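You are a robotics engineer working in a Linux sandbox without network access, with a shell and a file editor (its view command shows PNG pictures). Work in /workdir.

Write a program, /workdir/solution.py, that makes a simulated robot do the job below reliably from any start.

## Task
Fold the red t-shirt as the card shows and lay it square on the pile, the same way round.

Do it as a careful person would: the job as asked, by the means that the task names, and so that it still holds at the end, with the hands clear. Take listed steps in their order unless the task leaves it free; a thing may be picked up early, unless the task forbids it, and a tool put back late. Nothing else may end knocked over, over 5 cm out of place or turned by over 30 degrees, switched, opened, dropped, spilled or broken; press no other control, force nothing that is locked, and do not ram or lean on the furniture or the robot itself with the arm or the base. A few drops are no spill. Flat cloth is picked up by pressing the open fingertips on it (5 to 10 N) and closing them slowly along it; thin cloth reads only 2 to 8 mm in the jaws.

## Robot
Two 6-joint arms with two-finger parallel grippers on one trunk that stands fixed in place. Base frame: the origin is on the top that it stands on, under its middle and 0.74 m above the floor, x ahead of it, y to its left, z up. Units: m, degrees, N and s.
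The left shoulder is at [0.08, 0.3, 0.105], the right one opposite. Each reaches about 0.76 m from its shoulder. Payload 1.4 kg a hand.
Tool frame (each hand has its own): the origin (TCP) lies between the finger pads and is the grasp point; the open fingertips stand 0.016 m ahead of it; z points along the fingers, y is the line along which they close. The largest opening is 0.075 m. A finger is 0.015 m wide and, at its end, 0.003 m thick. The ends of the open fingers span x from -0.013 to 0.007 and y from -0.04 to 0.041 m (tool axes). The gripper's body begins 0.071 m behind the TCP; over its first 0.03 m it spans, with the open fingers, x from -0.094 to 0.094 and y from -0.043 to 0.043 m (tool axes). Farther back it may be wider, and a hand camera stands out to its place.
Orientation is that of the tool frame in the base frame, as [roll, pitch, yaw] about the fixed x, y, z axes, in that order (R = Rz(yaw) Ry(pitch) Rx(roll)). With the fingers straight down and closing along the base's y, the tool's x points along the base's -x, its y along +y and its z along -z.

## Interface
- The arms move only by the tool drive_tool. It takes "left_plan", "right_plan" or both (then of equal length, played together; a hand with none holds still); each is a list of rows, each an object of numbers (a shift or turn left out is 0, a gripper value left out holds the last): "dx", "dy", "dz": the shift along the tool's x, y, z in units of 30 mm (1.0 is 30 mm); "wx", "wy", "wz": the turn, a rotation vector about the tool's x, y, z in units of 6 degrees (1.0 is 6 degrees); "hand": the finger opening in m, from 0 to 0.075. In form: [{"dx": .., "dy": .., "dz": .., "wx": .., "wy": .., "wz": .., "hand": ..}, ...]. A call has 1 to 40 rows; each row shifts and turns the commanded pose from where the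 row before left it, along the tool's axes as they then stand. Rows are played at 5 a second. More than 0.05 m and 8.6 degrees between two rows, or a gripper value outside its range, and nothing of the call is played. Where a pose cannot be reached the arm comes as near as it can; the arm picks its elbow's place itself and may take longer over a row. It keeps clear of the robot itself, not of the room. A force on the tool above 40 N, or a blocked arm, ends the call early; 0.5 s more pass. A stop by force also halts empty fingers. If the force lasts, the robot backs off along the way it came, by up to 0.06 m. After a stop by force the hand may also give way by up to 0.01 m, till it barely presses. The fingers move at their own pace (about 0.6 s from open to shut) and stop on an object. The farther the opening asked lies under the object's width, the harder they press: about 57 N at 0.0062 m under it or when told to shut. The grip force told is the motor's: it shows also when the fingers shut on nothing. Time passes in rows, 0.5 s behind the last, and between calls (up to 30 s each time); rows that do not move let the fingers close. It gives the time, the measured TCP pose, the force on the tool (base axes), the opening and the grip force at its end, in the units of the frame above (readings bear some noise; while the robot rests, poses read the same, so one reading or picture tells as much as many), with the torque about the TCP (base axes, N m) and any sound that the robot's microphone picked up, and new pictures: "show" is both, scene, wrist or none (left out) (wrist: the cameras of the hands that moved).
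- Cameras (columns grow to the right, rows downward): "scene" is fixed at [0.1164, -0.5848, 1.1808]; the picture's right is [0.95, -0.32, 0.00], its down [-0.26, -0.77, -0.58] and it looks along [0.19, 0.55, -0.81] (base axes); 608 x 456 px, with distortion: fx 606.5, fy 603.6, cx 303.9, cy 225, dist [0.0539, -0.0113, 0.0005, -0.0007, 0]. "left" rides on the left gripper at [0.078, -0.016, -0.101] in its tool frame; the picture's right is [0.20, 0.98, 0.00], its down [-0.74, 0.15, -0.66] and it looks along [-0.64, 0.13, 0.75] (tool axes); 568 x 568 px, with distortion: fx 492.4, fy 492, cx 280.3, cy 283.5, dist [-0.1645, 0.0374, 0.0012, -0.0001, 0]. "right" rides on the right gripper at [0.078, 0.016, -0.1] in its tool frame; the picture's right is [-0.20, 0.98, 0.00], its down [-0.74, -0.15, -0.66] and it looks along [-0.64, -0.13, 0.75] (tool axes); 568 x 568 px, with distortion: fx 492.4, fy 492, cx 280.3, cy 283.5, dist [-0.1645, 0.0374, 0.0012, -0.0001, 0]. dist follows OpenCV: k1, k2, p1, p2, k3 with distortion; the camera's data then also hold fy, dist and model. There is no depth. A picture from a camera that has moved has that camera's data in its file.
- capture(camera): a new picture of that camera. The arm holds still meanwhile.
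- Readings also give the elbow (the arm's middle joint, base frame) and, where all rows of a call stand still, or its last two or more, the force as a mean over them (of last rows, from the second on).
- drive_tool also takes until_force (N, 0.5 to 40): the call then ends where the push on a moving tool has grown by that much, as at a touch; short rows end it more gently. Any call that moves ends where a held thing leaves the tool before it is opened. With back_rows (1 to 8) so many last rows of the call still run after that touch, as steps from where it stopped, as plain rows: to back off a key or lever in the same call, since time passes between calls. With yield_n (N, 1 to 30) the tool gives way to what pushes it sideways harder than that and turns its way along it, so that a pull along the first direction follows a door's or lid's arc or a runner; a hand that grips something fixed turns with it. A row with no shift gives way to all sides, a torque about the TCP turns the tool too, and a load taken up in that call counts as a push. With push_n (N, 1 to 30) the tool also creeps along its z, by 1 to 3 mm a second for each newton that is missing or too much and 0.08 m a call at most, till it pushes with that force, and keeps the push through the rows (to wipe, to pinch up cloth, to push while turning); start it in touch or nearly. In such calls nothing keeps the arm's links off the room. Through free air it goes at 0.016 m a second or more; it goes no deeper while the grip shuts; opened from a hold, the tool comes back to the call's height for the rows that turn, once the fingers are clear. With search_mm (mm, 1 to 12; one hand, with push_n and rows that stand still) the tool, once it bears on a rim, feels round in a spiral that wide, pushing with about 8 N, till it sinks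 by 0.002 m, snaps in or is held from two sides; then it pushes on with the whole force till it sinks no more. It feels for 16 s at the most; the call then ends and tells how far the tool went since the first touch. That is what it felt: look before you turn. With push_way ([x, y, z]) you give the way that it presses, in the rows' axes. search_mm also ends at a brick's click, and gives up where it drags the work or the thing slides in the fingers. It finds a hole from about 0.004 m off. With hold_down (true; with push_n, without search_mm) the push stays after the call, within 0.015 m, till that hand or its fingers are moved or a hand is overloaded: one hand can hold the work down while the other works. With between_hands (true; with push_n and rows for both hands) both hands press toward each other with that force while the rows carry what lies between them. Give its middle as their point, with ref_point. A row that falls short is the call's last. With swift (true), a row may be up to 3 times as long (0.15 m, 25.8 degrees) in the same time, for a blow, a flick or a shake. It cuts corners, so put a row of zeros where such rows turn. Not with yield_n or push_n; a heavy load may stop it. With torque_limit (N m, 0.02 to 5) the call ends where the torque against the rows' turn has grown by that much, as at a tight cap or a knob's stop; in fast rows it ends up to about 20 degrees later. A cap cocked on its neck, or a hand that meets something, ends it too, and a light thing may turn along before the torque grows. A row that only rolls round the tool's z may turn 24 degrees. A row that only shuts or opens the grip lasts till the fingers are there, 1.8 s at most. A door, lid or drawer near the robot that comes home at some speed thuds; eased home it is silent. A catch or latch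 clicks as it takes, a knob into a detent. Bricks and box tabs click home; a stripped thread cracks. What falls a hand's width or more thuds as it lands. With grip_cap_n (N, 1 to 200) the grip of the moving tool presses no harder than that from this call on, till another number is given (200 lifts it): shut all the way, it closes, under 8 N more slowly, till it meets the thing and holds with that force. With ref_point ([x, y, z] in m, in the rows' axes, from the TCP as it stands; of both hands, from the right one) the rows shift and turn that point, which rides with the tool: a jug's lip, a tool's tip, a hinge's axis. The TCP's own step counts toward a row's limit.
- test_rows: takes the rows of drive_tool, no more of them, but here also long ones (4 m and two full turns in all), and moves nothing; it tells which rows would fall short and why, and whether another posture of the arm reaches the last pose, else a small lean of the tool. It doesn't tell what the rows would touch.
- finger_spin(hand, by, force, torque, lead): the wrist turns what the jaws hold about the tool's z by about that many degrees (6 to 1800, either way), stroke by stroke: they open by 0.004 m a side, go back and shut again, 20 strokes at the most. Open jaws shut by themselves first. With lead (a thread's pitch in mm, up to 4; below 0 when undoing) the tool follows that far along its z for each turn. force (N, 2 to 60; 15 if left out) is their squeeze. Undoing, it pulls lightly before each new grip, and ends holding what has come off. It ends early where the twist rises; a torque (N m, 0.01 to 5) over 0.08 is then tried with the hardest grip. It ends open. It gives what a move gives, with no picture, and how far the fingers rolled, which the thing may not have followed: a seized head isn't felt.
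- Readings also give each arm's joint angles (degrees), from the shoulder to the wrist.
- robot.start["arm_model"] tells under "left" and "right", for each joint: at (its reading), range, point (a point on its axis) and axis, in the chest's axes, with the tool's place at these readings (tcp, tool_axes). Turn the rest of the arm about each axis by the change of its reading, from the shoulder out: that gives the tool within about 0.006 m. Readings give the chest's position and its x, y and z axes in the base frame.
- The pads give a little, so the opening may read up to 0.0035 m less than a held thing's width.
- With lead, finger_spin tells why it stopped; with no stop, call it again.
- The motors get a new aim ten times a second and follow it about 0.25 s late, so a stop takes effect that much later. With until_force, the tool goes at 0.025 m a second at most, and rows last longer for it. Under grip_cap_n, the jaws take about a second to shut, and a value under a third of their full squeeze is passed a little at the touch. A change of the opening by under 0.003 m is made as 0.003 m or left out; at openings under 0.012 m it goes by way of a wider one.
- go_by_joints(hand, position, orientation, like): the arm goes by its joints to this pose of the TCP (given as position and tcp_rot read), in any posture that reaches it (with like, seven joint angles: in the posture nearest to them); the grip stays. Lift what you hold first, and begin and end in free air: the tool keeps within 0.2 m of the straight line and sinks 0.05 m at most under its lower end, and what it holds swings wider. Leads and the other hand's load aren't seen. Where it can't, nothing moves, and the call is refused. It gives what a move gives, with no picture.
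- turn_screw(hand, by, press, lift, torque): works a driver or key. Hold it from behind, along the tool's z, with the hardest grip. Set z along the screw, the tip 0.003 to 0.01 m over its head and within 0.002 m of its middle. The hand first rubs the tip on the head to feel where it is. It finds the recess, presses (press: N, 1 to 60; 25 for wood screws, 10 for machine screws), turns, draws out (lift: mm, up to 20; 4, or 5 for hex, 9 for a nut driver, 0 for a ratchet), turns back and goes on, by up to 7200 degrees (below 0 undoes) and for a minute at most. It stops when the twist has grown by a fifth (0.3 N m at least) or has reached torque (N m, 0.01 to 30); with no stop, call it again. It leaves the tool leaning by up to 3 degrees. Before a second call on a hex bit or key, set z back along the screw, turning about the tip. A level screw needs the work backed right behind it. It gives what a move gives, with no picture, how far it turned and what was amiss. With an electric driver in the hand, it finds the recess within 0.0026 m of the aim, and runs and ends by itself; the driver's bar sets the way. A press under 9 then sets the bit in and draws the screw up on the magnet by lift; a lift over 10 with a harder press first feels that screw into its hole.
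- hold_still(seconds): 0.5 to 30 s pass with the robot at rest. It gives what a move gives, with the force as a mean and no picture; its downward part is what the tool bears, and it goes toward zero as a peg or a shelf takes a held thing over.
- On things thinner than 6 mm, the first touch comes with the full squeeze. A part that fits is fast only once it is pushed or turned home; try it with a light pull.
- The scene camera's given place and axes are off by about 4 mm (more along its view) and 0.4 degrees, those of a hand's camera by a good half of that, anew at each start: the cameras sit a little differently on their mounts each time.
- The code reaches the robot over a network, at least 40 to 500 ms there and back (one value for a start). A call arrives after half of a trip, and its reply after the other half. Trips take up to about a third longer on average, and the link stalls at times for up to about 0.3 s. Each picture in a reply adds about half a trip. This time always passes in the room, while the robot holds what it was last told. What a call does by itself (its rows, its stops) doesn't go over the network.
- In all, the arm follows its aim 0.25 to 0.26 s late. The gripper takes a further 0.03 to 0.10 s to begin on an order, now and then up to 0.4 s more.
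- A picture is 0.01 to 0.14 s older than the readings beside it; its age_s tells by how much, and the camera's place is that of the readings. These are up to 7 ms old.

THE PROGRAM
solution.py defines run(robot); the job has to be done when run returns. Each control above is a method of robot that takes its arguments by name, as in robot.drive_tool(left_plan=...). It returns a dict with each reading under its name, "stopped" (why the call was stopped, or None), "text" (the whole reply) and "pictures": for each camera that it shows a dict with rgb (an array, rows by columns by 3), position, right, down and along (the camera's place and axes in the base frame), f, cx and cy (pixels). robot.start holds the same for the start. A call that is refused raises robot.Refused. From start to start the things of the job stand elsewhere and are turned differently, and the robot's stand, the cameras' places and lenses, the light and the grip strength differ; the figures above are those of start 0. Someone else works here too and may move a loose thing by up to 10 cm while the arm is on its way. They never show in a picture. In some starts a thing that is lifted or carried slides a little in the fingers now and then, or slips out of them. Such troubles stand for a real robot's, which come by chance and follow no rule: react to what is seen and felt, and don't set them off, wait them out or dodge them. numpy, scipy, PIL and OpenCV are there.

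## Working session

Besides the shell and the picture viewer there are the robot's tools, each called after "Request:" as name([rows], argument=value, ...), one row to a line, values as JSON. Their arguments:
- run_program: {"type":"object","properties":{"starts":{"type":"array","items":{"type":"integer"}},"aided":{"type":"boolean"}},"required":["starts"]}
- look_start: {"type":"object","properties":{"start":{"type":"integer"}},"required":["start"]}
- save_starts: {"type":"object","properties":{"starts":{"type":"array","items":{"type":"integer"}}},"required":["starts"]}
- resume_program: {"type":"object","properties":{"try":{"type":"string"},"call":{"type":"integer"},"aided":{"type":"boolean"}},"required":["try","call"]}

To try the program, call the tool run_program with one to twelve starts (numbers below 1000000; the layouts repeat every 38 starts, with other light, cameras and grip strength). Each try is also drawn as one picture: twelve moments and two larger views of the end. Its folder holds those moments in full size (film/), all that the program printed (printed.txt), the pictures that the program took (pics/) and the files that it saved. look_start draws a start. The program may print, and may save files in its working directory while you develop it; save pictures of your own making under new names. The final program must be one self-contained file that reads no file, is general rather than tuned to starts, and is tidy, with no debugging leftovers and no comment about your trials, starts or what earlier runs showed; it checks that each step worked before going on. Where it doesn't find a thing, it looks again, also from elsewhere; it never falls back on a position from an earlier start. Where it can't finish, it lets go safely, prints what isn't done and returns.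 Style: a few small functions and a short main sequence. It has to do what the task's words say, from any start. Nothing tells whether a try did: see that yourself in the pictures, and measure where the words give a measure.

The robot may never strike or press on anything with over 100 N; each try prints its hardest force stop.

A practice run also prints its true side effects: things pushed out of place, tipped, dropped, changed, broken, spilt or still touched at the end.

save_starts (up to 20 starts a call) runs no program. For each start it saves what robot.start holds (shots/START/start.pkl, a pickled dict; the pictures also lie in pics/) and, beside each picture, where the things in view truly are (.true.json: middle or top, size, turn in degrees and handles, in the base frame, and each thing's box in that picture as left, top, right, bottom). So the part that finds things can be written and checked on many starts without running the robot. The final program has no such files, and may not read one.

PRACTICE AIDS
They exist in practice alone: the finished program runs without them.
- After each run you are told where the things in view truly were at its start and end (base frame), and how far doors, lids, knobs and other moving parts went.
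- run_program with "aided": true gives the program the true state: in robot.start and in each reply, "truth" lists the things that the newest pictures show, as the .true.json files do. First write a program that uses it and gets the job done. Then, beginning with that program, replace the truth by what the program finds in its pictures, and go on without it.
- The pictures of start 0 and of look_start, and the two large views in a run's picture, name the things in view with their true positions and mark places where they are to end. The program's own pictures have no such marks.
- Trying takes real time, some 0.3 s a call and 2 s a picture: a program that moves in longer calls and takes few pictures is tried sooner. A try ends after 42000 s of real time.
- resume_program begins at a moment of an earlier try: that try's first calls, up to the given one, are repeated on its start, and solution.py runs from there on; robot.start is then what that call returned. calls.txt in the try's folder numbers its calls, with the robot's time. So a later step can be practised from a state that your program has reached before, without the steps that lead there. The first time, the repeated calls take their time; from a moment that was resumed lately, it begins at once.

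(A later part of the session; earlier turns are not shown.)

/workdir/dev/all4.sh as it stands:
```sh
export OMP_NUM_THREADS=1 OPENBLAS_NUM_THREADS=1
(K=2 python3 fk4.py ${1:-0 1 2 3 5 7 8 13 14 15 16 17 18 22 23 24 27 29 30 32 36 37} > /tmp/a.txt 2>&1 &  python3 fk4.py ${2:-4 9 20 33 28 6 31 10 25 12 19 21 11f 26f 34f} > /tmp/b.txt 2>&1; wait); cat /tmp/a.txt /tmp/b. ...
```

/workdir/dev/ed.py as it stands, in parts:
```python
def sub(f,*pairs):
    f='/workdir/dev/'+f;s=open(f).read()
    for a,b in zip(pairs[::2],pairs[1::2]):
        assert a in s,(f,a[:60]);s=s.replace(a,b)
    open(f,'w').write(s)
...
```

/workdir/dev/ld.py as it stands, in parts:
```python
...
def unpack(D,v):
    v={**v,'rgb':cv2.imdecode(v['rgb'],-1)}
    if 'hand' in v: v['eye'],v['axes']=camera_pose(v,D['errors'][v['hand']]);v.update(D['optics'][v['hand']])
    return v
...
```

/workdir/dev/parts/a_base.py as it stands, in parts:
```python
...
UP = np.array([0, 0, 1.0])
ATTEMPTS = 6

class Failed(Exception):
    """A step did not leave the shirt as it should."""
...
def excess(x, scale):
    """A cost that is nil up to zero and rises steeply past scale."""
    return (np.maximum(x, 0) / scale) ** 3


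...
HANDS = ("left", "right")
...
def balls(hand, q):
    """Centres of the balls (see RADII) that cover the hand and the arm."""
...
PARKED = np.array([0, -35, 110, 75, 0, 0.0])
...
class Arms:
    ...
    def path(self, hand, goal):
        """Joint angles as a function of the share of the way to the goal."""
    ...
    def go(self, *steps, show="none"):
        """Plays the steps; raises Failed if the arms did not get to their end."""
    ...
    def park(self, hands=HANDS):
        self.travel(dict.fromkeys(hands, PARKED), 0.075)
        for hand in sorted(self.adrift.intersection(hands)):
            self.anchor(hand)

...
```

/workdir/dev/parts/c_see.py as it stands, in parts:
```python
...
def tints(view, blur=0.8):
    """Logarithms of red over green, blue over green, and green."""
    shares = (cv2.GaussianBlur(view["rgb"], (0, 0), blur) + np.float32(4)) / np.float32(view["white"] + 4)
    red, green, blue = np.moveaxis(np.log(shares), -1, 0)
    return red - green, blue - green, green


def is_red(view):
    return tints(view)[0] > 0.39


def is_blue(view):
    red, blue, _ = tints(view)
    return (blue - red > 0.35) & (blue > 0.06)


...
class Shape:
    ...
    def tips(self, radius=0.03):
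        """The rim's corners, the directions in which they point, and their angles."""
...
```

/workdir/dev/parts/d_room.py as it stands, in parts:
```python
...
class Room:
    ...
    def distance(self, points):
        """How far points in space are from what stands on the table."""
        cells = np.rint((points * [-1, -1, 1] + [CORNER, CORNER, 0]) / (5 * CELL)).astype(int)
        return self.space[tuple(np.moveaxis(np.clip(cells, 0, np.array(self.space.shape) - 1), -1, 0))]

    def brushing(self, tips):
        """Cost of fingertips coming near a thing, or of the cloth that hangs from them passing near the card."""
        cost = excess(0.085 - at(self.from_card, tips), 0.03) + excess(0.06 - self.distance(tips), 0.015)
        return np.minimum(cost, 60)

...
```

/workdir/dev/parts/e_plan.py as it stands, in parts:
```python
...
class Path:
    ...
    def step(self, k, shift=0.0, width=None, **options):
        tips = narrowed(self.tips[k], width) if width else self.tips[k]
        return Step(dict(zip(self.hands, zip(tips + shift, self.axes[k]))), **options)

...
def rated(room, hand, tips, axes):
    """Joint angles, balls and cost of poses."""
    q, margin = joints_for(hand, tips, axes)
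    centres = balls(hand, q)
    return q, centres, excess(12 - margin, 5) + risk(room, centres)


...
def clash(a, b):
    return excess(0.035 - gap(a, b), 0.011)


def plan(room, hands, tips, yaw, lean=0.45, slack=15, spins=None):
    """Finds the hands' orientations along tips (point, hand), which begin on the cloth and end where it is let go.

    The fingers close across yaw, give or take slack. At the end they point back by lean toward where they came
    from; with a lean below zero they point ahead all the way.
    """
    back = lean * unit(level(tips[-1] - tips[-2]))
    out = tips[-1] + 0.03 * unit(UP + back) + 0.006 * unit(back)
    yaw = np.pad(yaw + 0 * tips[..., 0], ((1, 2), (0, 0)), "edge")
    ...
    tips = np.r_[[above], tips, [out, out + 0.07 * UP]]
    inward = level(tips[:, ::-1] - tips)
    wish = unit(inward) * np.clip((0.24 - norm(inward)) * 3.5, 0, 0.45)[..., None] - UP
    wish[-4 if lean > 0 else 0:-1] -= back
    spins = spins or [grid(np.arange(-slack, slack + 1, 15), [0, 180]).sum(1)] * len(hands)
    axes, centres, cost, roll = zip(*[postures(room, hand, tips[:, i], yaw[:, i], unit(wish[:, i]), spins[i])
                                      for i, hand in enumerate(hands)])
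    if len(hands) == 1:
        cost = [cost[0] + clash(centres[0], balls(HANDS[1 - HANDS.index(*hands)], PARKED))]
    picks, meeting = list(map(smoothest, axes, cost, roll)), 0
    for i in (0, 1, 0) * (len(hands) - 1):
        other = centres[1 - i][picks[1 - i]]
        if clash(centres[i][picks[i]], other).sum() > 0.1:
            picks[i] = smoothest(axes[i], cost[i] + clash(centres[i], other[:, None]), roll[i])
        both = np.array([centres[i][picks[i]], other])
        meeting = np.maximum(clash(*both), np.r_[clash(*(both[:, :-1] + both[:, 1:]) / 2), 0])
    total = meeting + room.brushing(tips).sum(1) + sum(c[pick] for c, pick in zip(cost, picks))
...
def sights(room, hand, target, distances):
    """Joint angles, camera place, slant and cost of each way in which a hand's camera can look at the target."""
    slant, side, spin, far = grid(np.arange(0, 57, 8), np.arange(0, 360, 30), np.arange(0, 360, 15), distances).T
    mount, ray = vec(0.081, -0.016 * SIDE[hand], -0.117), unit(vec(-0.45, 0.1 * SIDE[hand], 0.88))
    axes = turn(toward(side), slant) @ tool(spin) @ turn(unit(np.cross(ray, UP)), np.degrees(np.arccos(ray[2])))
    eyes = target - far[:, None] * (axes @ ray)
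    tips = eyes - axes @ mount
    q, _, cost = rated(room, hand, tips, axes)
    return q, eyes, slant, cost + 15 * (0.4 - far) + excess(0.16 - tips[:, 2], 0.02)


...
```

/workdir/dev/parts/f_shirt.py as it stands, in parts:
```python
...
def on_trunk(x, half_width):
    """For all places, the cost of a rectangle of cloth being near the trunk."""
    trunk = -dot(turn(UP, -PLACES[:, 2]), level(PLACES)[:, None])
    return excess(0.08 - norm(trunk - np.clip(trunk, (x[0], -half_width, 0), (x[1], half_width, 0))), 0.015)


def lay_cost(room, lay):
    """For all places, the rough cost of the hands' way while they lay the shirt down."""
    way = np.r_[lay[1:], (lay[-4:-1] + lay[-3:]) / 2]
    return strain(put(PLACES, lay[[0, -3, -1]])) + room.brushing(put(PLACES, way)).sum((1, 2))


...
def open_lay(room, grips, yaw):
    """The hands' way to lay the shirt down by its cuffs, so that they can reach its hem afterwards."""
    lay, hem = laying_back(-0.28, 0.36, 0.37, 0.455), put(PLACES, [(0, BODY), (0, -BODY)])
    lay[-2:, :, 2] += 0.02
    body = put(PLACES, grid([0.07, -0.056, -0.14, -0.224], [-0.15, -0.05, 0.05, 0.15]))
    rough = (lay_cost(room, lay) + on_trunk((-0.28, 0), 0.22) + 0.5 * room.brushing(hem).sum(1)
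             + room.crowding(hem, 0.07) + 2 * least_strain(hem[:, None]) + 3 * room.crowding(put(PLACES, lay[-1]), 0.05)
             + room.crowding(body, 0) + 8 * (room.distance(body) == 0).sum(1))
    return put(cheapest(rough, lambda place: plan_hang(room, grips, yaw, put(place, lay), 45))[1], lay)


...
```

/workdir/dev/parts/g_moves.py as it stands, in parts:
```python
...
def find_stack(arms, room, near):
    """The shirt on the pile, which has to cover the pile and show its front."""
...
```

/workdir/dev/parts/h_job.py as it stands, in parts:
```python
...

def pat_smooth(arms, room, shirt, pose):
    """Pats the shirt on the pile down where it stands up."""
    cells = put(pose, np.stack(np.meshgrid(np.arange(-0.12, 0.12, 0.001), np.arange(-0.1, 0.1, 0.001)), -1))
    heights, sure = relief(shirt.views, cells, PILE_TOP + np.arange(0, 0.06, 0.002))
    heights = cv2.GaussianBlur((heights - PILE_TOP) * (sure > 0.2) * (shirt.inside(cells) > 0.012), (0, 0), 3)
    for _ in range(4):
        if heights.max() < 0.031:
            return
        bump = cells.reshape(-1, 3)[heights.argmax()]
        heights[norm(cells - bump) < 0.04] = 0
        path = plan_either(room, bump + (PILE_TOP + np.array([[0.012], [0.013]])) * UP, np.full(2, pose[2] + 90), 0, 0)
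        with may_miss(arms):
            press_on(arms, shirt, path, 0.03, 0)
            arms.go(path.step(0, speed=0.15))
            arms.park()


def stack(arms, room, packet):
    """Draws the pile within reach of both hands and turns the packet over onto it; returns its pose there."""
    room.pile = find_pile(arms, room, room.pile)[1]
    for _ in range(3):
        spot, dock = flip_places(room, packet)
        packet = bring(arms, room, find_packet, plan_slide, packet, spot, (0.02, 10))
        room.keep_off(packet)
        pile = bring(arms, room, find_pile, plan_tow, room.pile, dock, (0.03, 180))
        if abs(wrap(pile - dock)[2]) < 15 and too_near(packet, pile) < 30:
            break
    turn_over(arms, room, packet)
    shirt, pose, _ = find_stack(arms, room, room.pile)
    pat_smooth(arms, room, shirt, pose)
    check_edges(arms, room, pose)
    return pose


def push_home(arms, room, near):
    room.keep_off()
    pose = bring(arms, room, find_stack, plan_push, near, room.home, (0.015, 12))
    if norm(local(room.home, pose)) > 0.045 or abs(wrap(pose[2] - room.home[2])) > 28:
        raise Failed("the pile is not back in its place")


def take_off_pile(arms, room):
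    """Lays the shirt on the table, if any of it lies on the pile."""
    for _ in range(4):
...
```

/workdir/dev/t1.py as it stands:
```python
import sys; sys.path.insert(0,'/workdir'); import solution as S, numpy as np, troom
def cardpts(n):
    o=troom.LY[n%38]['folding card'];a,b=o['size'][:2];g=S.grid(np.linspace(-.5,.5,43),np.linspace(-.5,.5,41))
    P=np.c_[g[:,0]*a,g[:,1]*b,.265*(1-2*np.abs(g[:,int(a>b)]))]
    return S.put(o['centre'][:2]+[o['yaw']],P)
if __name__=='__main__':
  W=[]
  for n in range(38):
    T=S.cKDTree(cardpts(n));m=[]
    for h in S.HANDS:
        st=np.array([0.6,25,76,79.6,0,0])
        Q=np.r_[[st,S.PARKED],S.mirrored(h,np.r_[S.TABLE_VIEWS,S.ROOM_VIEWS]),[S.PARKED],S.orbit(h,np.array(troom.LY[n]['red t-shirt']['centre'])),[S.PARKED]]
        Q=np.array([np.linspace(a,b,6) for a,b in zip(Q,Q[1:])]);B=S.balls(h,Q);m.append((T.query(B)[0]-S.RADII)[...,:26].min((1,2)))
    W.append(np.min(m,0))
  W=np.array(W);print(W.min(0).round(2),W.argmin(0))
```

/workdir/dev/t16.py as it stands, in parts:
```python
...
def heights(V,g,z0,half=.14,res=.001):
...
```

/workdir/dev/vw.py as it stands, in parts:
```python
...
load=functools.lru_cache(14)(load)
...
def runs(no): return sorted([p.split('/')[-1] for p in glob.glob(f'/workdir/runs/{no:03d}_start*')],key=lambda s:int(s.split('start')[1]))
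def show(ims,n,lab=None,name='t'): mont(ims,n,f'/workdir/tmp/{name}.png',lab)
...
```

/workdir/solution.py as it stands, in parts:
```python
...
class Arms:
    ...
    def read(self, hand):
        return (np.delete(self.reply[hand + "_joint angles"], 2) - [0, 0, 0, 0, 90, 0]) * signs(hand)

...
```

```bash
cd /workdir/dev; cat parts/c_see.py | sed -n 1,182p; cat /tmp/all.txt | cut -c1-200 | head -24
```

```text
# ------------------------------------------------------------------------------------------------------ vision

CELL, CORNER = 0.002, 0.85
CELLS = np.stack(np.meshgrid(CORNER - CELL * np.arange(475), CORNER - CELL * np.arange(850), [0.0], indexing="ij"),
                 -1)[:, :, 0].astype(np.float32)


def at(chart, points):
    """A table chart's values in the cells under the points."""
    row, column = [np.clip(((CORNER - points[..., k]) / CELL + 0.5).astype(int), 0, chart.shape[k] - 1) for k in (0, 1)]
    return chart[row, column]


def depth_in(mask):
    """Distance of each cell from the mask's border, negative outside."""
    inside, outside = [cv2.distanceTransform(m.astype(np.uint8), cv2.DIST_L2, 5) for m in (mask, ~mask)]
    return (np.maximum(inside - 0.5, 0) - np.maximum(outside - 0.5, 0)) * CELL


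def stout(mask, radius):
    """A mask without its thin parts."""
    return depth_in(depth_in(mask) > radius) > -radius


def from_above(view, image, z, cells=CELLS):
    """An image of a view, charted onto the level plane at height z."""
    ray = (cells.astype(np.float32) + (z * UP - view["eye"]).astype(np.float32)) @ view["axes"].astype(np.float32)
    x, y = [ray[..., k] / np.maximum(ray[..., 2], 1e-3) for k in (0, 1)]
    k1, k2, p1, p2, _ = map(float, view["dist"])
    r = np.minimum(x * x + y * y, 1.2)
    bulge = 1 + k1 * r + k2 * r * r
    column = view["cx"] + view["f"] * (x * bulge + 2 * p1 * x * y + p2 * (r + 2 * x * x))
    row = view["cy"] + view["fy"] * (y * bulge + p1 * (r + 2 * y * y) + 2 * p2 * x * y)
    column, row = np.clip([column, row], -2, 2000).astype(np.float32)
    return cv2.remap(image.astype(np.float32), column, row, cv2.INTER_LINEAR)


def tints(view, blur=0.8):
    """Logarithms of red over green, blue over green, and green."""
    shares = (cv2.GaussianBlur(view["rgb"], (0, 0), blur) + np.float32(4)) / np.float32(view["white"] + 4)
    red, green, blue = np.moveaxis(np.log(shares), -1, 0)
    return red - green, blue - green, green


def is_red(view):
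    return tints(view)[0] > 0.39


def is_blue(view):
    red, blue, _ = tints(view)
    return (blue - red > 0.35) & (blue > 0.06)


def votes(views, test, z):
    """For each cell, how many views pass the test there and how many fail it."""
    tally = 0
    for view in views:
        passed = test(view)
        tally = tally + from_above(view, np.dstack([passed, ~passed]) & view["unhidden"][..., None], z)
    return tally[..., 0], tally[..., 1]


def relief(views, cells, levels):
    """For each cell, the level at which the views agree best on the cloth's weave, and how well they do."""
    weaves, scores = [], []
    for view in views:
        red = np.log(view["rgb"][..., 0].astype(np.float32) + 8)
        weave = cv2.GaussianBlur(red, (0, 0), 0.9) - cv2.GaussianBlur(red, (0, 0), 4)
        weave /= np.sqrt(cv2.GaussianBlur(weave ** 2, (0, 0), 5) + 1e-5)
        weaves.append(np.dstack([weave, np.ones_like(weave)]) * view["unhidden"][..., None])
    for z in levels:
        charts = np.array([from_above(view, weave, z, cells) for view, weave in zip(views, weaves)])
        pairs = cv2.GaussianBlur(charts.sum(0) ** 2 - (charts ** 2).sum(0), (0, 0), 6)
        scores.append(pairs[..., 0] / (pairs[..., 1] + 0.6))
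    return levels[np.argmax(scores, 0)], np.max(scores, 0)


class Shape:
    """The outline, at height z, of the largest thing that has the tested colour in the views."""

    def __init__(self, views, test, z, doubt=0.0):
        yes, no = votes(views, test, z)
        coloured = ndimage.binary_opening((yes > 0.5) & (no < 0.5 + doubt * yes))
        self.views, self.test, self.z, self.unseen = views, test, z, yes + no < 0.5
        self.mask = ndimage.binary_fill_holes(largest(coloured, yes))
        if self.mask.sum() * CELL ** 2 < 0.005:
            raise Failed("a shirt was not found")
        self.holes = self.mask & (yes < 0.5) & (no > 0.5)
        self.depth, self.centre = depth_in(self.mask), CELLS[self.mask].mean(0, dtype=float)
        cells = max(cv2.findContours(self.mask.astype(np.uint8), cv2.RETR_EXTERNAL, cv2.CHAIN_APPROX_NONE)[0], key=len)
        self.rim = ndimage.gaussian_filter1d(CELLS[cells[:, 0, 1], cells[:, 0, 0]].astype(float), 1.5, 0, mode="wrap")

    def inside(self, points):
        cells = [(CORNER - points[..., k]) / CELL for k in (0, 1)]
        return ndimage.map_coordinates(self.depth, cells, order=1, mode="nearest")

    def strayed(self, views):
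        """The share of the colour that newer views show near the shape, but well outside it."""
        yes = votes(views, self.test, self.z)[0]
        return yes[(-0.13 < self.depth) & (self.depth < -0.03)].sum() / (yes[self.depth > -0.13].sum() + 500)

    def edge(self, point, inward):
        """Where a line through the point, going inward, enters the shape."""
        line = point + np.arange(-0.04, 0.07, 0.001)[:, None] * inward
        within = self.inside(line) > 0
        if within[0] or not within.any():
            raise Missed("the shirt's edge is not where it should be")
        return line[within.argmax()]

    def extreme(self, pose, direction, x=(-1, 1), y=(-1, 1)):
        """The rim's farthest point in a direction, within the given ranges, all in the frame of a pose."""
        p = local(pose, self.rim)
        p = p[(x[0] < p[:, 0]) & (p[:, 0] < x[1]) & (y[0] < p[:, 1]) & (p[:, 1] < y[1])]
        if not len(p):
            raise Failed("the shirt is not where it should be")
        return p[dot(p, vec(*direction)).argmax()]

    def extent(self, pose):
        """The corners of the rectangle that the shape fills, in the frame of a pose; small tips don't count."""
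        low, high = np.percentile(local(pose, CELLS[self.mask])[:, :2], [2, 98], axis=0)
        return low - (high - low) / 48, high + (high - low) / 48

    def tips(self, radius=0.03):
        """The rim's corners, the directions in which they point, and their angles."""
        cells = CELLS[self.mask]
        round_ = [cells[near] for near in cKDTree(cells).query_ball_point(self.rim, radius)]
        share = np.array([len(near) for near in round_]) * CELL ** 2 / (np.pi * radius ** 2)
        share = ndimage.gaussian_filter1d(share, 2, mode="wrap")
        corners = np.flatnonzero((share == ndimage.minimum_filter1d(share, 31, mode="wrap")) & (share < 0.42))
        return self.rim[corners], unit(self.rim[corners] - [round_[k].mean(0) for k in corners]), 360 * share[corners]

    def border(self, pose, side, xs):
        """How far the rim lies from a pose's x axis, on one side of it, at each of xs."""
        return np.array([side * self.extreme(pose, (0, side), x=(x - 0.008, x + 0.008))[1] for x in xs])

    def misfit(self, poses, points, normals, scale=0.007):
        """From 0 where the outline lies on the rim to 1 where it is far outside, and more where it is within."""
        depths = self.inside(put(poses, points + np.array([-0.006, 0.006, 0.018])[:, None, None] * normals))
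        misses = (depths[..., :2, :] - [[0.006], [-0.006]]) ** 2
        return (misses / (misses + scale ** 2)).mean((-1, -2)) + 2 * (depths[..., 2, :] > 0).mean(-1)

    def fit(self, outline, near=None, within=(0.1, 0.1, 30)):
        """The pose at which a piece of outline best lies on the rim, and its misfit."""
        points, normals = along(outline)
        if near is None:
            rim, outward = along(self.rim, 0.01)
            k = np.linspace(0, len(points) - 1, 9).astype(int)[1:-1]
            angles = (bearing(outward)[:, None] - bearing(normals[k])).ravel()
            places = np.repeat(rim, len(k), 0) - dot(turn(UP, angles), np.tile(points[k], (len(rim), 1))[:, None])
            poses = np.c_[places[:, :2], angles]
        else:
            offsets = grid(*[np.linspace(-1, 1, 11)] * 3) * within
            poses = np.c_[put(near, offsets[:, :2])[:, :2], near[2] + offsets[:, 2]]
        middle = points.mean(0)
        poses[:, :2], points = put(poses, middle)[:, :2], points - middle
        poses = poses[np.argsort(self.misfit(poses, points, normals, 0.012))[:12]]
        for size in np.repeat([0.003, 0.0015, 0.0007], 3):
            tried = poses[:, None] + size * grid(*[[0, -1, 1]] * 3) * [1, 1, 400]
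            miss = self.misfit(tried, points, normals)
            poses = tried[np.arange(len(poses)), miss.argmin(1)]
        return shifted(poses[miss.min(1).argmin()], *-middle[:2]), miss.min()


def along(corners, step=0.012):
    """Evenly spaced points and outward normals along a line of corners that runs anticlockwise."""
    corners = put((0, 0, 0), corners)
    way = np.r_[0, np.cumsum(norm(np.diff(corners, axis=0)))]
    marks = np.arange(step / 2, way[-1], step)
    behind, points, ahead = [np.stack([np.interp(marks + d, way, c) for c in corners.T], -1)
                             for d in (-step / 2, 0, step / 2)]
    return points, np.cross(unit(ahead - behind), UP)


def beyond(pose, size, points):
    """How far points lie outside a rectangle; negative within it."""
    return (np.abs(local(pose, points)[..., :2]) - np.divide(size, 2)).max(-1)


def box(length, width):
    return np.array([(1, -1), (1, 1), (-1, 1), (-1, -1), (1, -1)]) * (length / 2, width / 2)
```

```bash
cd /workdir/dev; cat harness.py x_log.py x_full.py | head -230
```

```text
# ==== development harness (not part of the final program) ====
import os as _os, pickle as _pickle, sys as _sys, time as _time, traceback as _tb
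_KNOWN = {h + '_' + k for h in HANDS for k in ('position', 'tcp_rot', 'contact_force', 'mean force', 'ft_torque', 'opening', 'grasp_force', 'joint angles', 'elbow')} | {'time_s', 'chest position', 'chest axes', 'head pan, tilt'}
_LOG = []; _FILE = [None]; _STATE = {}
def note(*a):
    if _FILE[0] is None: _FILE[0] = open('notes.txt', 'w')
    print(*[np.round(x, 3).tolist() if isinstance(x, (np.ndarray, float, np.floating)) else x for x in a], file=_FILE[0], flush=True)
def _pack(v): return {**v, 'rgb': cv2.imencode('.jpg', v['rgb'], [cv2.IMWRITE_JPEG_QUALITY, 93, cv2.IMWRITE_JPEG_SAMPLING_FACTOR, cv2.IMWRITE_JPEG_SAMPLING_FACTOR_444])[1], 'unhidden': None}
class Spy:
    def __init__(s, robot): s.r = robot; s.start = robot.start; s.Refused = robot.Refused; s.n = 0
    def drive_tool(s, **k):
        f = _sys._getframe(2); names = []
        while f and len(names) < 4:
            if not f.f_code.co_name.startswith(('<', '_')) and f.f_code.co_name not in ('travel', 'tries', 'go', 'play') and f.f_code.co_name not in names: names.append(f.f_code.co_name)
            f = f.f_back
        if names[0] in _STATE.get('scene', ()) and names[:2] != ['park', 'tour']: k['show'] = 'both' if k['show'] == 'wrist' else 'scene'
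        t = _time.time(); r = s.r.drive_tool(**k); s.n += 1; A = _STATE['arms']; A.reply = r
        hands = [h for h in HANDS if h + '_plan' in k]
        extra = [l[:220] for l in r['text'].split('\n') if l and l.split(':')[0].strip() not in _KNOWN and 'joints allow' not in l and 'so far' not in l]
        note('#%d' % s.n, '<'.join(names[:3]), 't=%.0f real=%.0f rows=%d%s' % (r['time_s'], _time.time() - t, len(k[hands[0] + '_plan']), 'S' * k['swift']),
             *['%s%s e%s F%s o%.4f' % (h[0], np.round(A.pose(h)[0] * 1e3).astype(int).tolist(), np.round((A.pose(h)[0] - posed(h, A.q[h], A.errors[h])[0]) * 1e3).astype(int).tolist(), np.round(r[h + '_contact_force']).astype(int).tolist(), r[h + '_opening']) for h in hands], *extra)
        if extra: print('#%d' % s.n, names[:2], *[e[:150] for e in extra])
        _LOG.append(dict(n=s.n, names=names, time=r['time_s'], truth=r.get('truth'), pics={c: _pack(A.view(c) if c in HANDS else p) for c, p in r['pictures'].items()},
                         tips={h: A.pose(h) for h in HANDS}, state=_pickle.dumps({a: getattr(A, a) for a in ('q', 'sent', 'way', 'push', 'errors')})))
        return r
    def go_by_joints(s, **k):
        r = s.r.go_by_joints(**k); s.n += 1; note('#%d anchor' % s.n, k['hand']); return r
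_init = Arms.__init__
def _spied(s, robot): _STATE['arms'] = s; _init(s, Spy(robot))
Arms.__init__ = _spied
def save():
    A = _STATE['arms']
    _pickle.dump(dict(log=_LOG, optics=A.optics, errors=A.errors, **{k: v for k, v in _STATE.items() if k != 'arms'}), open('log.pkl', 'wb'))
def start_no(): return int(_os.getcwd().split('start')[-1].split('_')[0])
def resumed(robot, run):
    A = Arms(robot); D = _pickle.load(open(f'/workdir/runs/{run}/log.pkl', 'rb'))
    e = min(D['log'], key=lambda l: abs(l['time'] - robot.start['time_s'])); print('resumed at', e['n'], e['names'], e['time'], robot.start['time_s'])
    for k, v in _pickle.loads(e['state']).items(): setattr(A, k, v)
    A.sent = {h: A.command(h, A.q[h]) for h in HANDS}; A.optics = D['optics']; A.robot.n = e['n']; return A, D
def _who(k=2):
    f = _sys._getframe(k)
    while f.f_code.co_name.startswith(('<', '_')): f = f.f_back
    return f.f_code.co_name
def _watch(owner, name, tell):
    inner = owner[name] if isinstance(owner, dict) else getattr(owner, name)
    def _outer(*a, **k):
        try: r = inner(*a, **k)
        except Failed as e:
            note('   ', name + '<' + _who(), 'FAILED', str(e)); raise
        note('   ', name + '<' + _who(), *tell(r, *a, **k)); return r
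    owner.__setitem__(name, _outer) if isinstance(owner, dict) else setattr(owner, name, _outer)
_G = globals()
_watch(Shape, 'fit', lambda r, *a, **k: r)
_watch(Shape, 'strayed', lambda r, *a: [r])
_watch(_G, 'tighten', lambda r, *a: [r])
_watch(_G, 'packet_frame', lambda r, s, *a: [*r, 'out', beyond(*r, s.rim).max()])
_watch(_G, 'shows_print', lambda r, s: [r, int(s.holes.sum())])
_watch(_G, 'strip_place', lambda r, *a: r)
_watch(_G, 'out_of_the_way', lambda r, *a: [r])
_watch(_G, 'flip_places', lambda r, *a: r)
_watch(_G, 'pile_frame', lambda r, *a: [r])
_watch(_G, 'half_frame', lambda r, s, side: ['side', side, 'off', r[1], 'even', is_even(s, r[0], side), s.border(r[0], -side, np.linspace(0.03 - LENGTH, -0.22, 7))])
_watch(_G, 'hem_corners', lambda r, *a: [r])
_watch(_G, 'plan_push', lambda r, room, a, b: [a, b, r and r.end])
_watch(_G, 'flat_frame', lambda r, s: r or [None])
_watch(_G, 'relief', lambda r, *a: [np.percentile(r[0][r[1] > .2] - PILE_TOP, [10, 50, 90, 99])])
_press_on = press_on
def press_on(arms, shirt, path, *a):
    note('    path', _who(), np.round(path.cost).astype(int).tolist(), 'spins', [int(s[0]) for s in path.spins], 'cpu %.0f rss %d' % (_time.process_time(), __import__('resource').getrusage(0).ru_maxrss // 1024))
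    _STATE.setdefault('paths', []).append(dict(n=arms.robot.n, tips=path.tips, hands=path.hands, rim=shirt.rim)); save()
    return _press_on(arms, shirt, path, *a)
_Room = Room.__init__
def _room(s, *a, **k): _Room(s, *a, **k); _STATE['room'] = dict(free=s.free, fixed=s.fixed.astype(np.float32), from_card=s.from_card, home=None)
Room.__init__ = _room
_run = run
_T0 = _time.time(); _LIMIT = 55; _fas = fold_and_stack
class _Late(Exception): pass
def fold_and_stack(arms):
    if _time.time() - _T0 > 60 * _LIMIT: raise _Late
    note('=== ATTEMPT at min %.0f' % ((_time.time() - _T0) / 60))
    try: return _fas(arms)
    except Failed as e: note('=== FAILED', str(e)); raise
def run(robot):
    _STATE['scene'] = ('carry', 'pinch', 'park', 'slide')
    try: _run(robot)
    except _Late: print('late')
    except Exception: _tb.print_exc(limit=-3, file=_sys.stdout)
    finally: save()
```

```bash
cd /workdir/dev; cat t41.py | head -40; python3 t41.py 040 2>&1 | cut -c1-170 | head -50
```

```text
import glob,re,sys
for no in sys.argv[1:]:
  for f in sorted(glob.glob(f'/workdir/runs/{no}_start*/notes.txt')):
    L=open(f).read().split('\n');out=[]
    for i,l in enumerate(L):
        if 'pinch<hang_and_lay<lay_over' in l and l.split()[1].startswith('pinch'):
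            o=re.findall(r' o0\.0*(\d+)',l);t=[x for x in L[i:i+14] if x.startswith('    tighten')];m=[x for x in L[i:i+45] if 'fit<half_frame' in x];h=[x for x in L[i:i+48] if 'half_frame<' in x]
            z=re.findall(r' e\[[^]]*, (-?\d+)\] F\[[^]]*, (-?\d+)\]',L[i-1])
            out.append('z%s %s t%s m%s %s'%(' '.join('%s:%s'%k for k in z),'/'.join(o),t[0].split()[-1][1:] if t else '',m[0].split()[-1][1:4] if m else '','E' if h and 'even True' in h[0] else '-'))
    if out: print(f.split('/')[3].replace('_start',':'),' | '.join(out))
040:231 z2:11 3:15 40/34 t.327 m.33 E | z1:9 2:13 38/42 t.345 m.28 E
040:232 z1:14 2:12 35/29 t.348 m.58 E | z1:12 1:13 35/29 t.364 m.22 E
040:233 z3:9 3:12 29/29 t.333 m.47 E | z2:12 4:12 29/32 t.349 m.35 E
040:235 z0:12 2:13 26/29 t.359 m.33 E | z-1:8 2:11 36/36 t.365 m.23 E
040:239 z6:12 3:14 31/31 t.338 m.39 - | z3:13 2:13 42/31 t.323 m.51 - | z4:12 2:13 48/39 t.332 m.46 E | z3:14 6:17 28/56 t.363 m.32 E
040:240 z3:10 5:15 34/31 t.353 m.20 E | z2:11 5:17 29/31 t.363 m.18 E
040:244 z4:13 6:17 34/32 t.353 m.30 E | z3:14 4:14 30/30 t.36 m.31 E
040:248 z3:15 1:11 35/30 t.34 m.33 E | z1:13 0:11 37/32 t.363 m.28 E
040:250 z3:12 4:17 32/29 t.344 m.26 E | z1:13 2:14 29/32 t.36 m.26 E
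040:254 z4:15 2:12 32/32 t.343 m.39 E
040:259 z2:12 5:15 41/30 t.355 m.41 E | z1:15 4:13 44/30 t.362 m.32 E
040:262 z4:11 7:17 40/32 t.343 m.36 E | z1:11 3:14 34/37 t.348 m.54 E | z1:11 2:14 25/22 t.35 m.92 - | z4:14 5:17 40/29 t.336 m.61 - | z5:9 6:19 33/39 t.377 m.41 E
```

```bash
cd /workdir/dev; cat /tmp/all.txt | cut -c1-200 | head -24; ps aux | grep "[f]k4" | wc -l
```

```text
1
```

```bash
cd /workdir/dev; sleep 200; cat /tmp/all.txt | cut -c1-200 | head -24; ps aux | grep "[f]k4" | wc -l; head -30 fk4.py | cut -c1-220
```

```text
 0 2T0.09,0 8 12 L0.41 6 4 1 12 0 0T0.14,10 54F p 0 p 0 end 1 1 
 1 18T0.06,0 21 11 L0.41 39 36 1 21 0 1T0.16,20 60F p 0 p 0 end 4 8 
 2 7 9 L0.41 7 7 1 12 0 2T0.26,40 56F p 0 p 0 end 8 9 
 3 10 11 L0.41 9 8 1 11 0 1T0.27,30 55F p 0 p 0 p 0 end 6 8 
 5 0T0.04,0 13 16 L0.41 9 10 1 35 0 0T0.14,20 58F p 0 p 0 end 11 11 
 7 24 9 L0.41 11 11 4 14 0 3T0.23,10 56F p 0 p 0 end 1 0 
 8 6T0.08,0 15 12 L0.41 6 6 2 15 0 0T0.17,9 56F p 0 p 0 end 2 -2 
 13 8 11 L0.41 6 5 1 16 0 1T0.25,30 55F p 0 p 0 p 0 end 6 4 
 14 6T0.09,0 14 11 L0.41 21 23 1 27 0 0T0.12,0 57F p 0 end 8 6 
 15 8T0.08,0 12 11 L0.41 23 20 1 11 0 0T0.17,0 57F p 0 p 0 end 6 -4 
 16 10 11 L0.41 5 4 1 13 0 0T0.16,20 60F p 0 p 0 end 6 7 
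 17 7T0.06,0 8 11 L0.41 5 4 1 14 0 0T0.28,30 55F p 0 p 0 p 0 end 6 6 
 18 10 9 L0.41 7 5 1 11 0 0T0.22,10 54F p 0 p 0 end 2 3 
 22 9 11 L0.41 5 4 1 18 0 2T0.24,10 56F p 0 p 0 end 3 -1 
 23 5T0.04,0 17 11 L0.41 7 6 2 16 0 0T0.18,10 56F p 0 p 0 end 4 1 
 24 27 8 L0.41 7 7 1 24 0 0T0.21,-10 56F p 0 p 0 end 4 -3 
 27 10 11 L0.41 7 7 1 12 0 0T0.23,-10 56F p 0 p 0 end 5 0 
 29 9 12 L0.41 13 16 1 18 0 0T0.30,-40 54F p 0 p 5 p 4 end 5 -8 
 30 14T0.07,0 18 11 L0.41 24 21 1 17 0 2T0.13,10 64F p 0 end 8 2 
 32 10 11 L0.41 7 5 1 12 0 1T0.24,20 55F p 0 p 0 end 3 2 
 36 3T0.04,0 10 11 L0.41 8 8 1 21 0 0T0.19,10 55F p 0 p 0 end 3 1 
 37 17 9 L0.41 18 19 1 23 0 2T0.20,-10 56F p 0 p 0 end 7 -6 
 4 84 17 L0.41 13 16 1 39 0 0T0.18,-20 57F p 0 p 0 end 1 -6 
0
# dry run of the parts with ideal silhouettes: python3 fk4.py layouts...
exec(open("/workdir/dev/ld.py").read())
import fake as F0,os
from t1 import cardpts
S={};G=globals()
def poly_mask(P):
    m=np.zeros(CELLS.shape[:2],np.uint8);cv2.fillPoly(m,[((CORNER-np.asarray(P)[:,1::-1])/CELL).round().astype(np.int32)],1);return m>0
def votes(views,test,z):
    m=poly_mask(S['poly'] if test is not is_blue else put(S['pile'],PILE_OUTLINE))
    if test is is_red and S.get('up'): c=np.mean(S['poly'],0);m&=norm(level(CELLS-c))>.025
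    return 3.*m,3.*~m
def collar_marks(pile,pose): return -abs(wrap(pose[2]-S['pile'][2]))
def calibrate(arms): return [],[]
def true_init(s,views,pairs,earlier):
    n=S['n'];t=troom.LY[n];X,Y=CELLS[...,0],CELLS[...,1];off=((X-Y)/2**.5>troom.ED[n][1]) if n in troom.ED else (X<-.05)|(X>.66)
    o=t['wash basket'] if 'wash basket' in t else None;basket=poly_mask(put(o['centre'][:2]+[o['yaw']],box(*o['size'][:2]))) if o else off&False
    card=card_heights(cardpts(n));robot=(np.hypot(X,Y)<.05)|((X<.1)&(np.abs(np.abs(Y)-.3)<.1))
    s.free=~off&~basket&(card==0)&~robot;s.fixed=np.maximum(card,LOW_THING*basket);s.from_card=-depth_in(card>0);s.pile,s.home,s.doubted=S['pile'],None,vec(0);s.keep_off(s.pile);S['room']=s
Room.__init__=true_init
HALF=np.array(NECK[3:]+[(-.11,.24),(-.192,.195),(-.185,BODY),(-.42,BODY)]);TEE=np.r_[HALF,HALF[:0:-1]*[1,-1]]
def hook(name,f):
    g=G[name]
    def w(*a,**k): r=g(*a,**k);f(r,a);S['polys'].append(S['poly']);return r
    G[name]=w
def frame_of(r): r=S['path'].tips[-3];return np.r_[r.mean(0)[:2],bearing(r[0]-r[1])-90]
def s1(r,a): S['poly']=put(frame_of(r),[(.28,.155),(.1,.155),(0,.22),(0,-.22),(.1,-.155),(.28,-.155)])
def s2(r,a): T=TEE.copy();T[T[:,0]<-.4,0]=-S['L'];S['poly']=put(shifted(frame_of(r),S['L']-BITE),T);S['up']=S['flip'];S['txt']+=' L%.2f'%S['L']
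_fl=flat_lay
def flat_lay(*a): l=_fl(*a);S['L']=norm(level(l[0]-l[-1]))[0]+BITE;return l
def s3(r,a): S['poly']=put(a[1].strips[a[-1]][1],sided(HALF_FOLDED,a[-1]));S['up']=not S['up']
```

```bash
cd /workdir/dev; cat > /tmp/e.py <<'E'
from ed import *
sub('parts/e_plan.py','''def plan(room, hands, tips, yaw''','''def near_parked(hand, centres):
    """Cost of an arm's balls being near the other arm, which is parked."""
    return clash(centres, balls(HANDS[1 - HANDS.index(hand)], PARKED))


def plan(room, hands, tips, yaw''',
'''cost = [cost[0] + clash(centres[0], balls(HANDS[1 - HANDS.index(*hands)], PARKED))]''','''cost = [cost[0] + near_parked(*hands, *centres)]''',
'''    q, _, cost = rated(room, hand, tips, axes)
    return q, eyes, slant, cost + 15 * (0.4 - far) + excess(0.16 - tips[:, 2], 0.02)''',
'''    q, centres, cost = rated(room, hand, tips, axes)
    return q, eyes, slant, cost + near_parked(hand, centres) + 15 * (0.4 - far) + excess(0.16 - tips[:, 2], 0.02)''')
sub('parts/f_shirt.py','''    rough = (lay_cost(room, lay) + on_trunk((-0.28, 0), 0.22) + 0.5 * room.brushing(hem).sum(1)
''','''    rough = (lay_cost(room, lay) + on_trunk((-0.28, 0), 0.22)
             + (0.5 * room.brushing(hem) + excess(0.11 - room.distance(hem + 0.08 * UP), 0.03)).sum(1)
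''')
sub('parts/a_base.py','ATTEMPTS = 6','ATTEMPTS = 7')
sub('parts/h_job.py','''def pat_smooth(arms, room, shirt, pose):
    """Pats the shirt on the pile down where it stands up."""
''','''def pat_smooth(arms, room, near):
    """Pats the shirt on the pile down where it stands up; returns its pose."""
    shirt, pose, _ = find_stack(arms, room, near)
''','''        if heights.max() < 0.031:
            return
''','''        if heights.max() < 0.031:
            break
''','''            arms.go(path.step(0, speed=0.15))
            arms.park()
''','''            arms.go(path.step(0, speed=0.15))
            arms.park()
    return pose
''','''    shirt, pose, _ = find_stack(arms, room, room.pile)
    pat_smooth(arms, room, shirt, pose)
''','''    pose = pat_smooth(arms, room, room.pile)
''','''        raise Failed("the pile is not back in its place")


def take_off''','''        raise Failed("the pile is not back in its place")
    pat_smooth(arms, room, pose)


def take_off''')
E
PYTHONPATH=. python3 /tmp/e.py; grep -n "pat_smooth" fk4.py | cut -c1-200; bash all4.sh "34f 11f" "26f 20"
```

```text
47:def pat_smooth(*a): pass

 34f Traceback (most recent call last): File "/workdir/dev/fk4.py", line 73, in <module> R=Fake(n);c=time.process_time();print('
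',a,end=' ');run(R);print(' t %.0f calls %d cpu %.0f'%(R.t,R.calls,time.process_time()-c),S['txt']+' end %d %d'%(1e3*norm(level(S['pile']-np.r_[b['centre'][:2],0])),wrap(S['pile'][2]-b['yaw']-90)),*['%s %d'%(k,v*1e3) for
 26f Traceback (most recent call last): File "/workdir/dev/fk4.py", line 73, in <module> R=Fake(n);c=time.process_time();print('
',a,end=' ');run(R);print(' t %.0f calls %d cpu %.0f'%(R.t,R.calls,time.process_time()-c),S['txt']+' end %d %d'%(1e3*norm(level(S['pile']-np.r_[b['centre'][:2],0])),wrap(S['pile'][2]-b['yaw']-90)),*['%s %d'%(k,v*1e3) for
```

```bash
cd /workdir/dev; sed -i 's/^def pat_smooth(\*a): pass/def pat_smooth(*a): return find_stack(*a)[1]/' fk4.py; bash all4.sh "34f 11f 4" "26f 20 24"
```

```text
 34f 16 8 L0.41 7 2 13 0 0T0.32,40 84F p 1 p 0 p 1 end 3 6 
 11f 10 11 L0.41 5 3 21 0 p p 1T0.16,18 0T0.45,30 57F p 3 p 0 p 0 p 0 p 0 end 6 2 
 4 84 17 L0.41 13 16 1 39 0 0T0.18,-20 57F p 0 p 0 end 1 -6 
 26f 15 7 L0.41 4 1 17 0 0T0.44,10 52F p 0 p 0 p 0 p 0 end 6 5 | ARMS4:press -5 | ARMS4:pinch -5 
 20 16 21 L0.41 4 4 1 23 0 2T0.33,-10 56F p 0 p 0 p 0 end 6 0 
 24 19 9 L0.41 7 7 1 24 0 0T0.21,-10 56F p 0 p 0 end 4 -3 
```

```bash
cd /workdir/dev; cat t70.py | cut -c1-260; ls ../runs | tail -8; cat ld.py | cut -c1-200
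```

```text
# overhead check in the frame of the true blue + hang frame + end frame
from vw import *
ims=[];lab=[]
for r in [r for a in sys.argv[1:] for r in (runs(int(a)) if ':' not in a else ['%03d_start%s'%(int(a.split(':')[0]),s) for s in a.split(':')[1].split(',')])]:
    D=load(r);C=[l for l in D['log'] if 'check_edges' in l['names'] and l['names'][0]=='tour']
    for i in range(0,len(C),8):
        c=C[i:i+8];V=[unpack(D,v) for l in c for v in l['pics'].values()];n=c[0]['n']
        tr=lambda name:next(t for l in sorted(D['log'],key=lambda l:abs(l['n']-n-4)) if l['pics'] for t in l['truth'] or [] if name in t['name']);ps=lambda t:np.r_[t['centre'][:2],t['yaw']+90]
        sh=Shape(V,is_red,STACK_TOP,9);both=Shape(V,lambda v:is_red(v)|is_blue(v),STACK_TOP,9);half=.16
        aided=bool(c[0]['truth']);T=[p for p in D['paths'] if p['n']<n and len(p['hands'])==2][-1]['tips'];g=ps(tr('blue')) if aided else np.r_[sh.centre[:2],bearing((T[-4]-T[-3]).mean(0))]
        im=crop(photo(V,STACK_TOP,12),g,(half,-half),(half*.88,-half*.88),.001);m=lambda P,c,**k:mark(im,g,P,c,half,half*.88,.001,**k)
        m(both.rim,(0,255,0),line=True);m(sh.rim,(255,255,255),line=True);I=lambda v:np.round(np.ravel(v)*1e3).astype(int).tolist();p=local(g,sh.rim)[:,:2];h=np.divide(PILE_SIZE,2);lo,hi=sh.extent(g)
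        if aided:
            t=tr('red');K=np.array(t['own_corners']+[t['neck']]);m(K[:2],(0,255,0));m(K[2:4],(0,0,255));m(K[4],(255,0,255));m(put(g,box(.22,.18)),(0,255,255),line=True)
            print(r,'edges +x+y-x-y',I([hi-h,-lo-h]),'tips',I([p.max(0)-h,-p.min(0)-h]),'both',I(np.subtract(both.extent(g),(lo,hi))[::-1]),'neck',I(local(g,K[4])[:2]),'top',I(t['top_z']-.042))
        F=[l for l in D['log'] if l['n']<n and 'scene' in l['pics']];H=[l for l in F if 'turn_over' in l['names'] and l['names'][0]=='carry'][-3]
        ims+=[scene(D,H,320,(H['tips']['left'][0]+H['tips']['right'][0])/2-.09*UP,.16),im,scene(D,F[-1],320,vec(*g[:2],.05),.16)];lab+=[r[1:].replace('start',''),'','']
show(ims,6,lab)
040_start262
041_start232
042_start244
043_start232
044_start244
045_start232
046_start232
928_start96
import sys,pickle,time,glob; sys.path.insert(0,'/workdir/dev')
exec(''.join(open(f).read() for f in sorted(glob.glob('/workdir/dev/parts/*.py'))))
from util import mont
import troom
def load(run):
    D=pickle.load(open(f'/workdir/runs/{run}/log.pkl','rb'))
    if 'optics' not in D: D['optics']={h:optics([{'rgb':cv2.imdecode(l['pics'][h]['rgb'],-1)} for l in D['log'][:42] if h in l['pics']][:17]) for h in HANDS}
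    return D
def unpack(D,v):
    v={**v,'rgb':cv2.imdecode(v['rgb'],-1)}
    if 'hand' in v: v['eye'],v['axes']=camera_pose(v,D['errors'][v['hand']]);v.update(D['optics'][v['hand']])
    return v
def tours(D,name,k=1): return [unpack(D,v) for l in D['log'] if l['names'][0]=='tour' and name in l['names'][k:] for c,v in l['pics'].items() if c in HANDS]
def oldview(v): return {**v,'eye':np.array(v['position']),'axes':np.array([v['right'],v['down'],v['along']]).T,'unhidden':v['free']}
def photo(views,z=0.004,power=4):
    t=w=0
    for v in views:
        d=np.minimum(cv2.distanceTransform(np.pad(v['unhidden'].astype(np.uint8),1),cv2.DIST_L2,3)[1:-1,1:-1],150)/150
        k=from_above(v,d,z)[...,None]**power;t=t+from_above(v,v['rgb'],z)*k;w=w+k
    return (t/(w+1e-9)).astype(np.uint8)
def paint(im,polys=(),dots=(),crop=(0.66,0.02,0.5,-0.34),scale=1.25,masks=()):
    im=cv2.resize(im,None,fx=scale,fy=scale,interpolation=cv2.INTER_AREA if scale<1 else cv2.INTER_LINEAR);f=lambda P:((CORNER-np.asarray(P)[...,1::-1])/CELL*scale+(scale-1)/2).round().astype(np.int32
    cols=[(255,255,0),(0,255,255),(0,255,0),(255,0,255),(255,255,255)]
    for m,c in zip(masks,cols[::-1]): cv2.polylines(im,cv2.findContours(cv2.resize(m.astype(np.uint8),im.shape[1::-1],interpolation=0),cv2.RETR_LIST,cv2.CHAIN_APPROX_NONE)[0],True,c)
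    for k,P in enumerate(polys): cv2.polylines(im,[np.ascontiguousarray(f(P))],False,cols[k%5])
    for p in dots: cv2.circle(im,tuple(map(int,f(p))),2,(0,0,255),-1)
    (c0,r0),(c1,r1)=f(np.array([[crop[0],crop[2]],[crop[1],crop[3]]]));return im[max(r0,0):r1,max(c0,0):c1]
```

```bash
cd /workdir/dev; cat > t74.py <<'E'
# tints of the yellow shirt in pile views
from vw import *
ims=[];lab=[]
for r in runs(40)[:12]:
    D=load(r);L=[l for l in D['log'] if l['names'][0]=='tour' and 'inspect' in l['names']][:3]
    V=[unpack(D,v) for l in L for c,v in l['pics'].items() if c in HANDS];out=[]
    for v in V:
        red,blue,g=tints(v);y=ndimage.binary_erosion((blue<-0.5)&(red<0.7)&v['unhidden']&ndimage.binary_dilation(is_blue(v),iterations=20))
        if y.sum()>50: out.append((int(y.sum()),np.percentile(red[y],[10,50,90]).round(2).tolist(),round(float(np.median(blue[y])),2)))
    print(r,out[:2])
    v=V[0];im=v['rgb'].copy();im[is_red(v)&v['unhidden']]=(0,255,0);ims.append(cv2.resize(im,(300,300)));lab.append(r)
show(ims,6,lab)
E
python3 t74.py
```

```text
040_start231 [(146, [0.15, 0.18, 0.2], -0.89), (95, [0.16, 0.19, 0.23], -0.92)]
040_start232 [(240, [0.14, 0.17, 0.19], -0.99), (1683, [0.16, 0.19, 0.25], -1.06)]
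040_start233 [(124, [0.16, 0.17, 0.19], -0.84), (1002, [0.17, 0.19, 0.23], -0.98)]
040_start235 [(321, [0.16, 0.18, 0.22], -0.97), (570, [0.16, 0.18, 0.21], -0.96)]
040_start239 [(993, [0.17, 0.22, 0.28], -0.98)]
040_start240 [(300, [0.15, 0.17, 0.2], -0.88), (349, [0.15, 0.19, 0.22], -1.04)]
040_start244 [(79, [0.15, 0.17, 0.19], -0.84), (1681, [0.17, 0.2, 0.23], -1.05)]
040_start248 [(624, [0.17, 0.2, 0.23], -1.07), (3068, [0.19, 0.22, 0.25], -1.15)]
040_start250 [(329, [0.17, 0.19, 0.24], -0.98), (1185, [0.16, 0.2, 0.25], -0.98)]
040_start254 []
040_start259 [(144, [0.14, 0.17, 0.19], -0.89), (1971, [0.16, 0.19, 0.25], -0.99)]
040_start262 [(1273, [0.18, 0.21, 0.24], -1.13), (214, [0.15, 0.17, 0.19], -0.88)]
```

```bash
cd /workdir/dev; cp -r parts old1/parts_047; cat parts/*.py harness.py x_log.py x_full.py > ../solution.py; python3 -c "import ast;ast.parse(open('/workdir/solution.py').read())"; df -h /workdir | tail -1
```

```text
/dev/vda        252G  9.0G   73G  12% /
```

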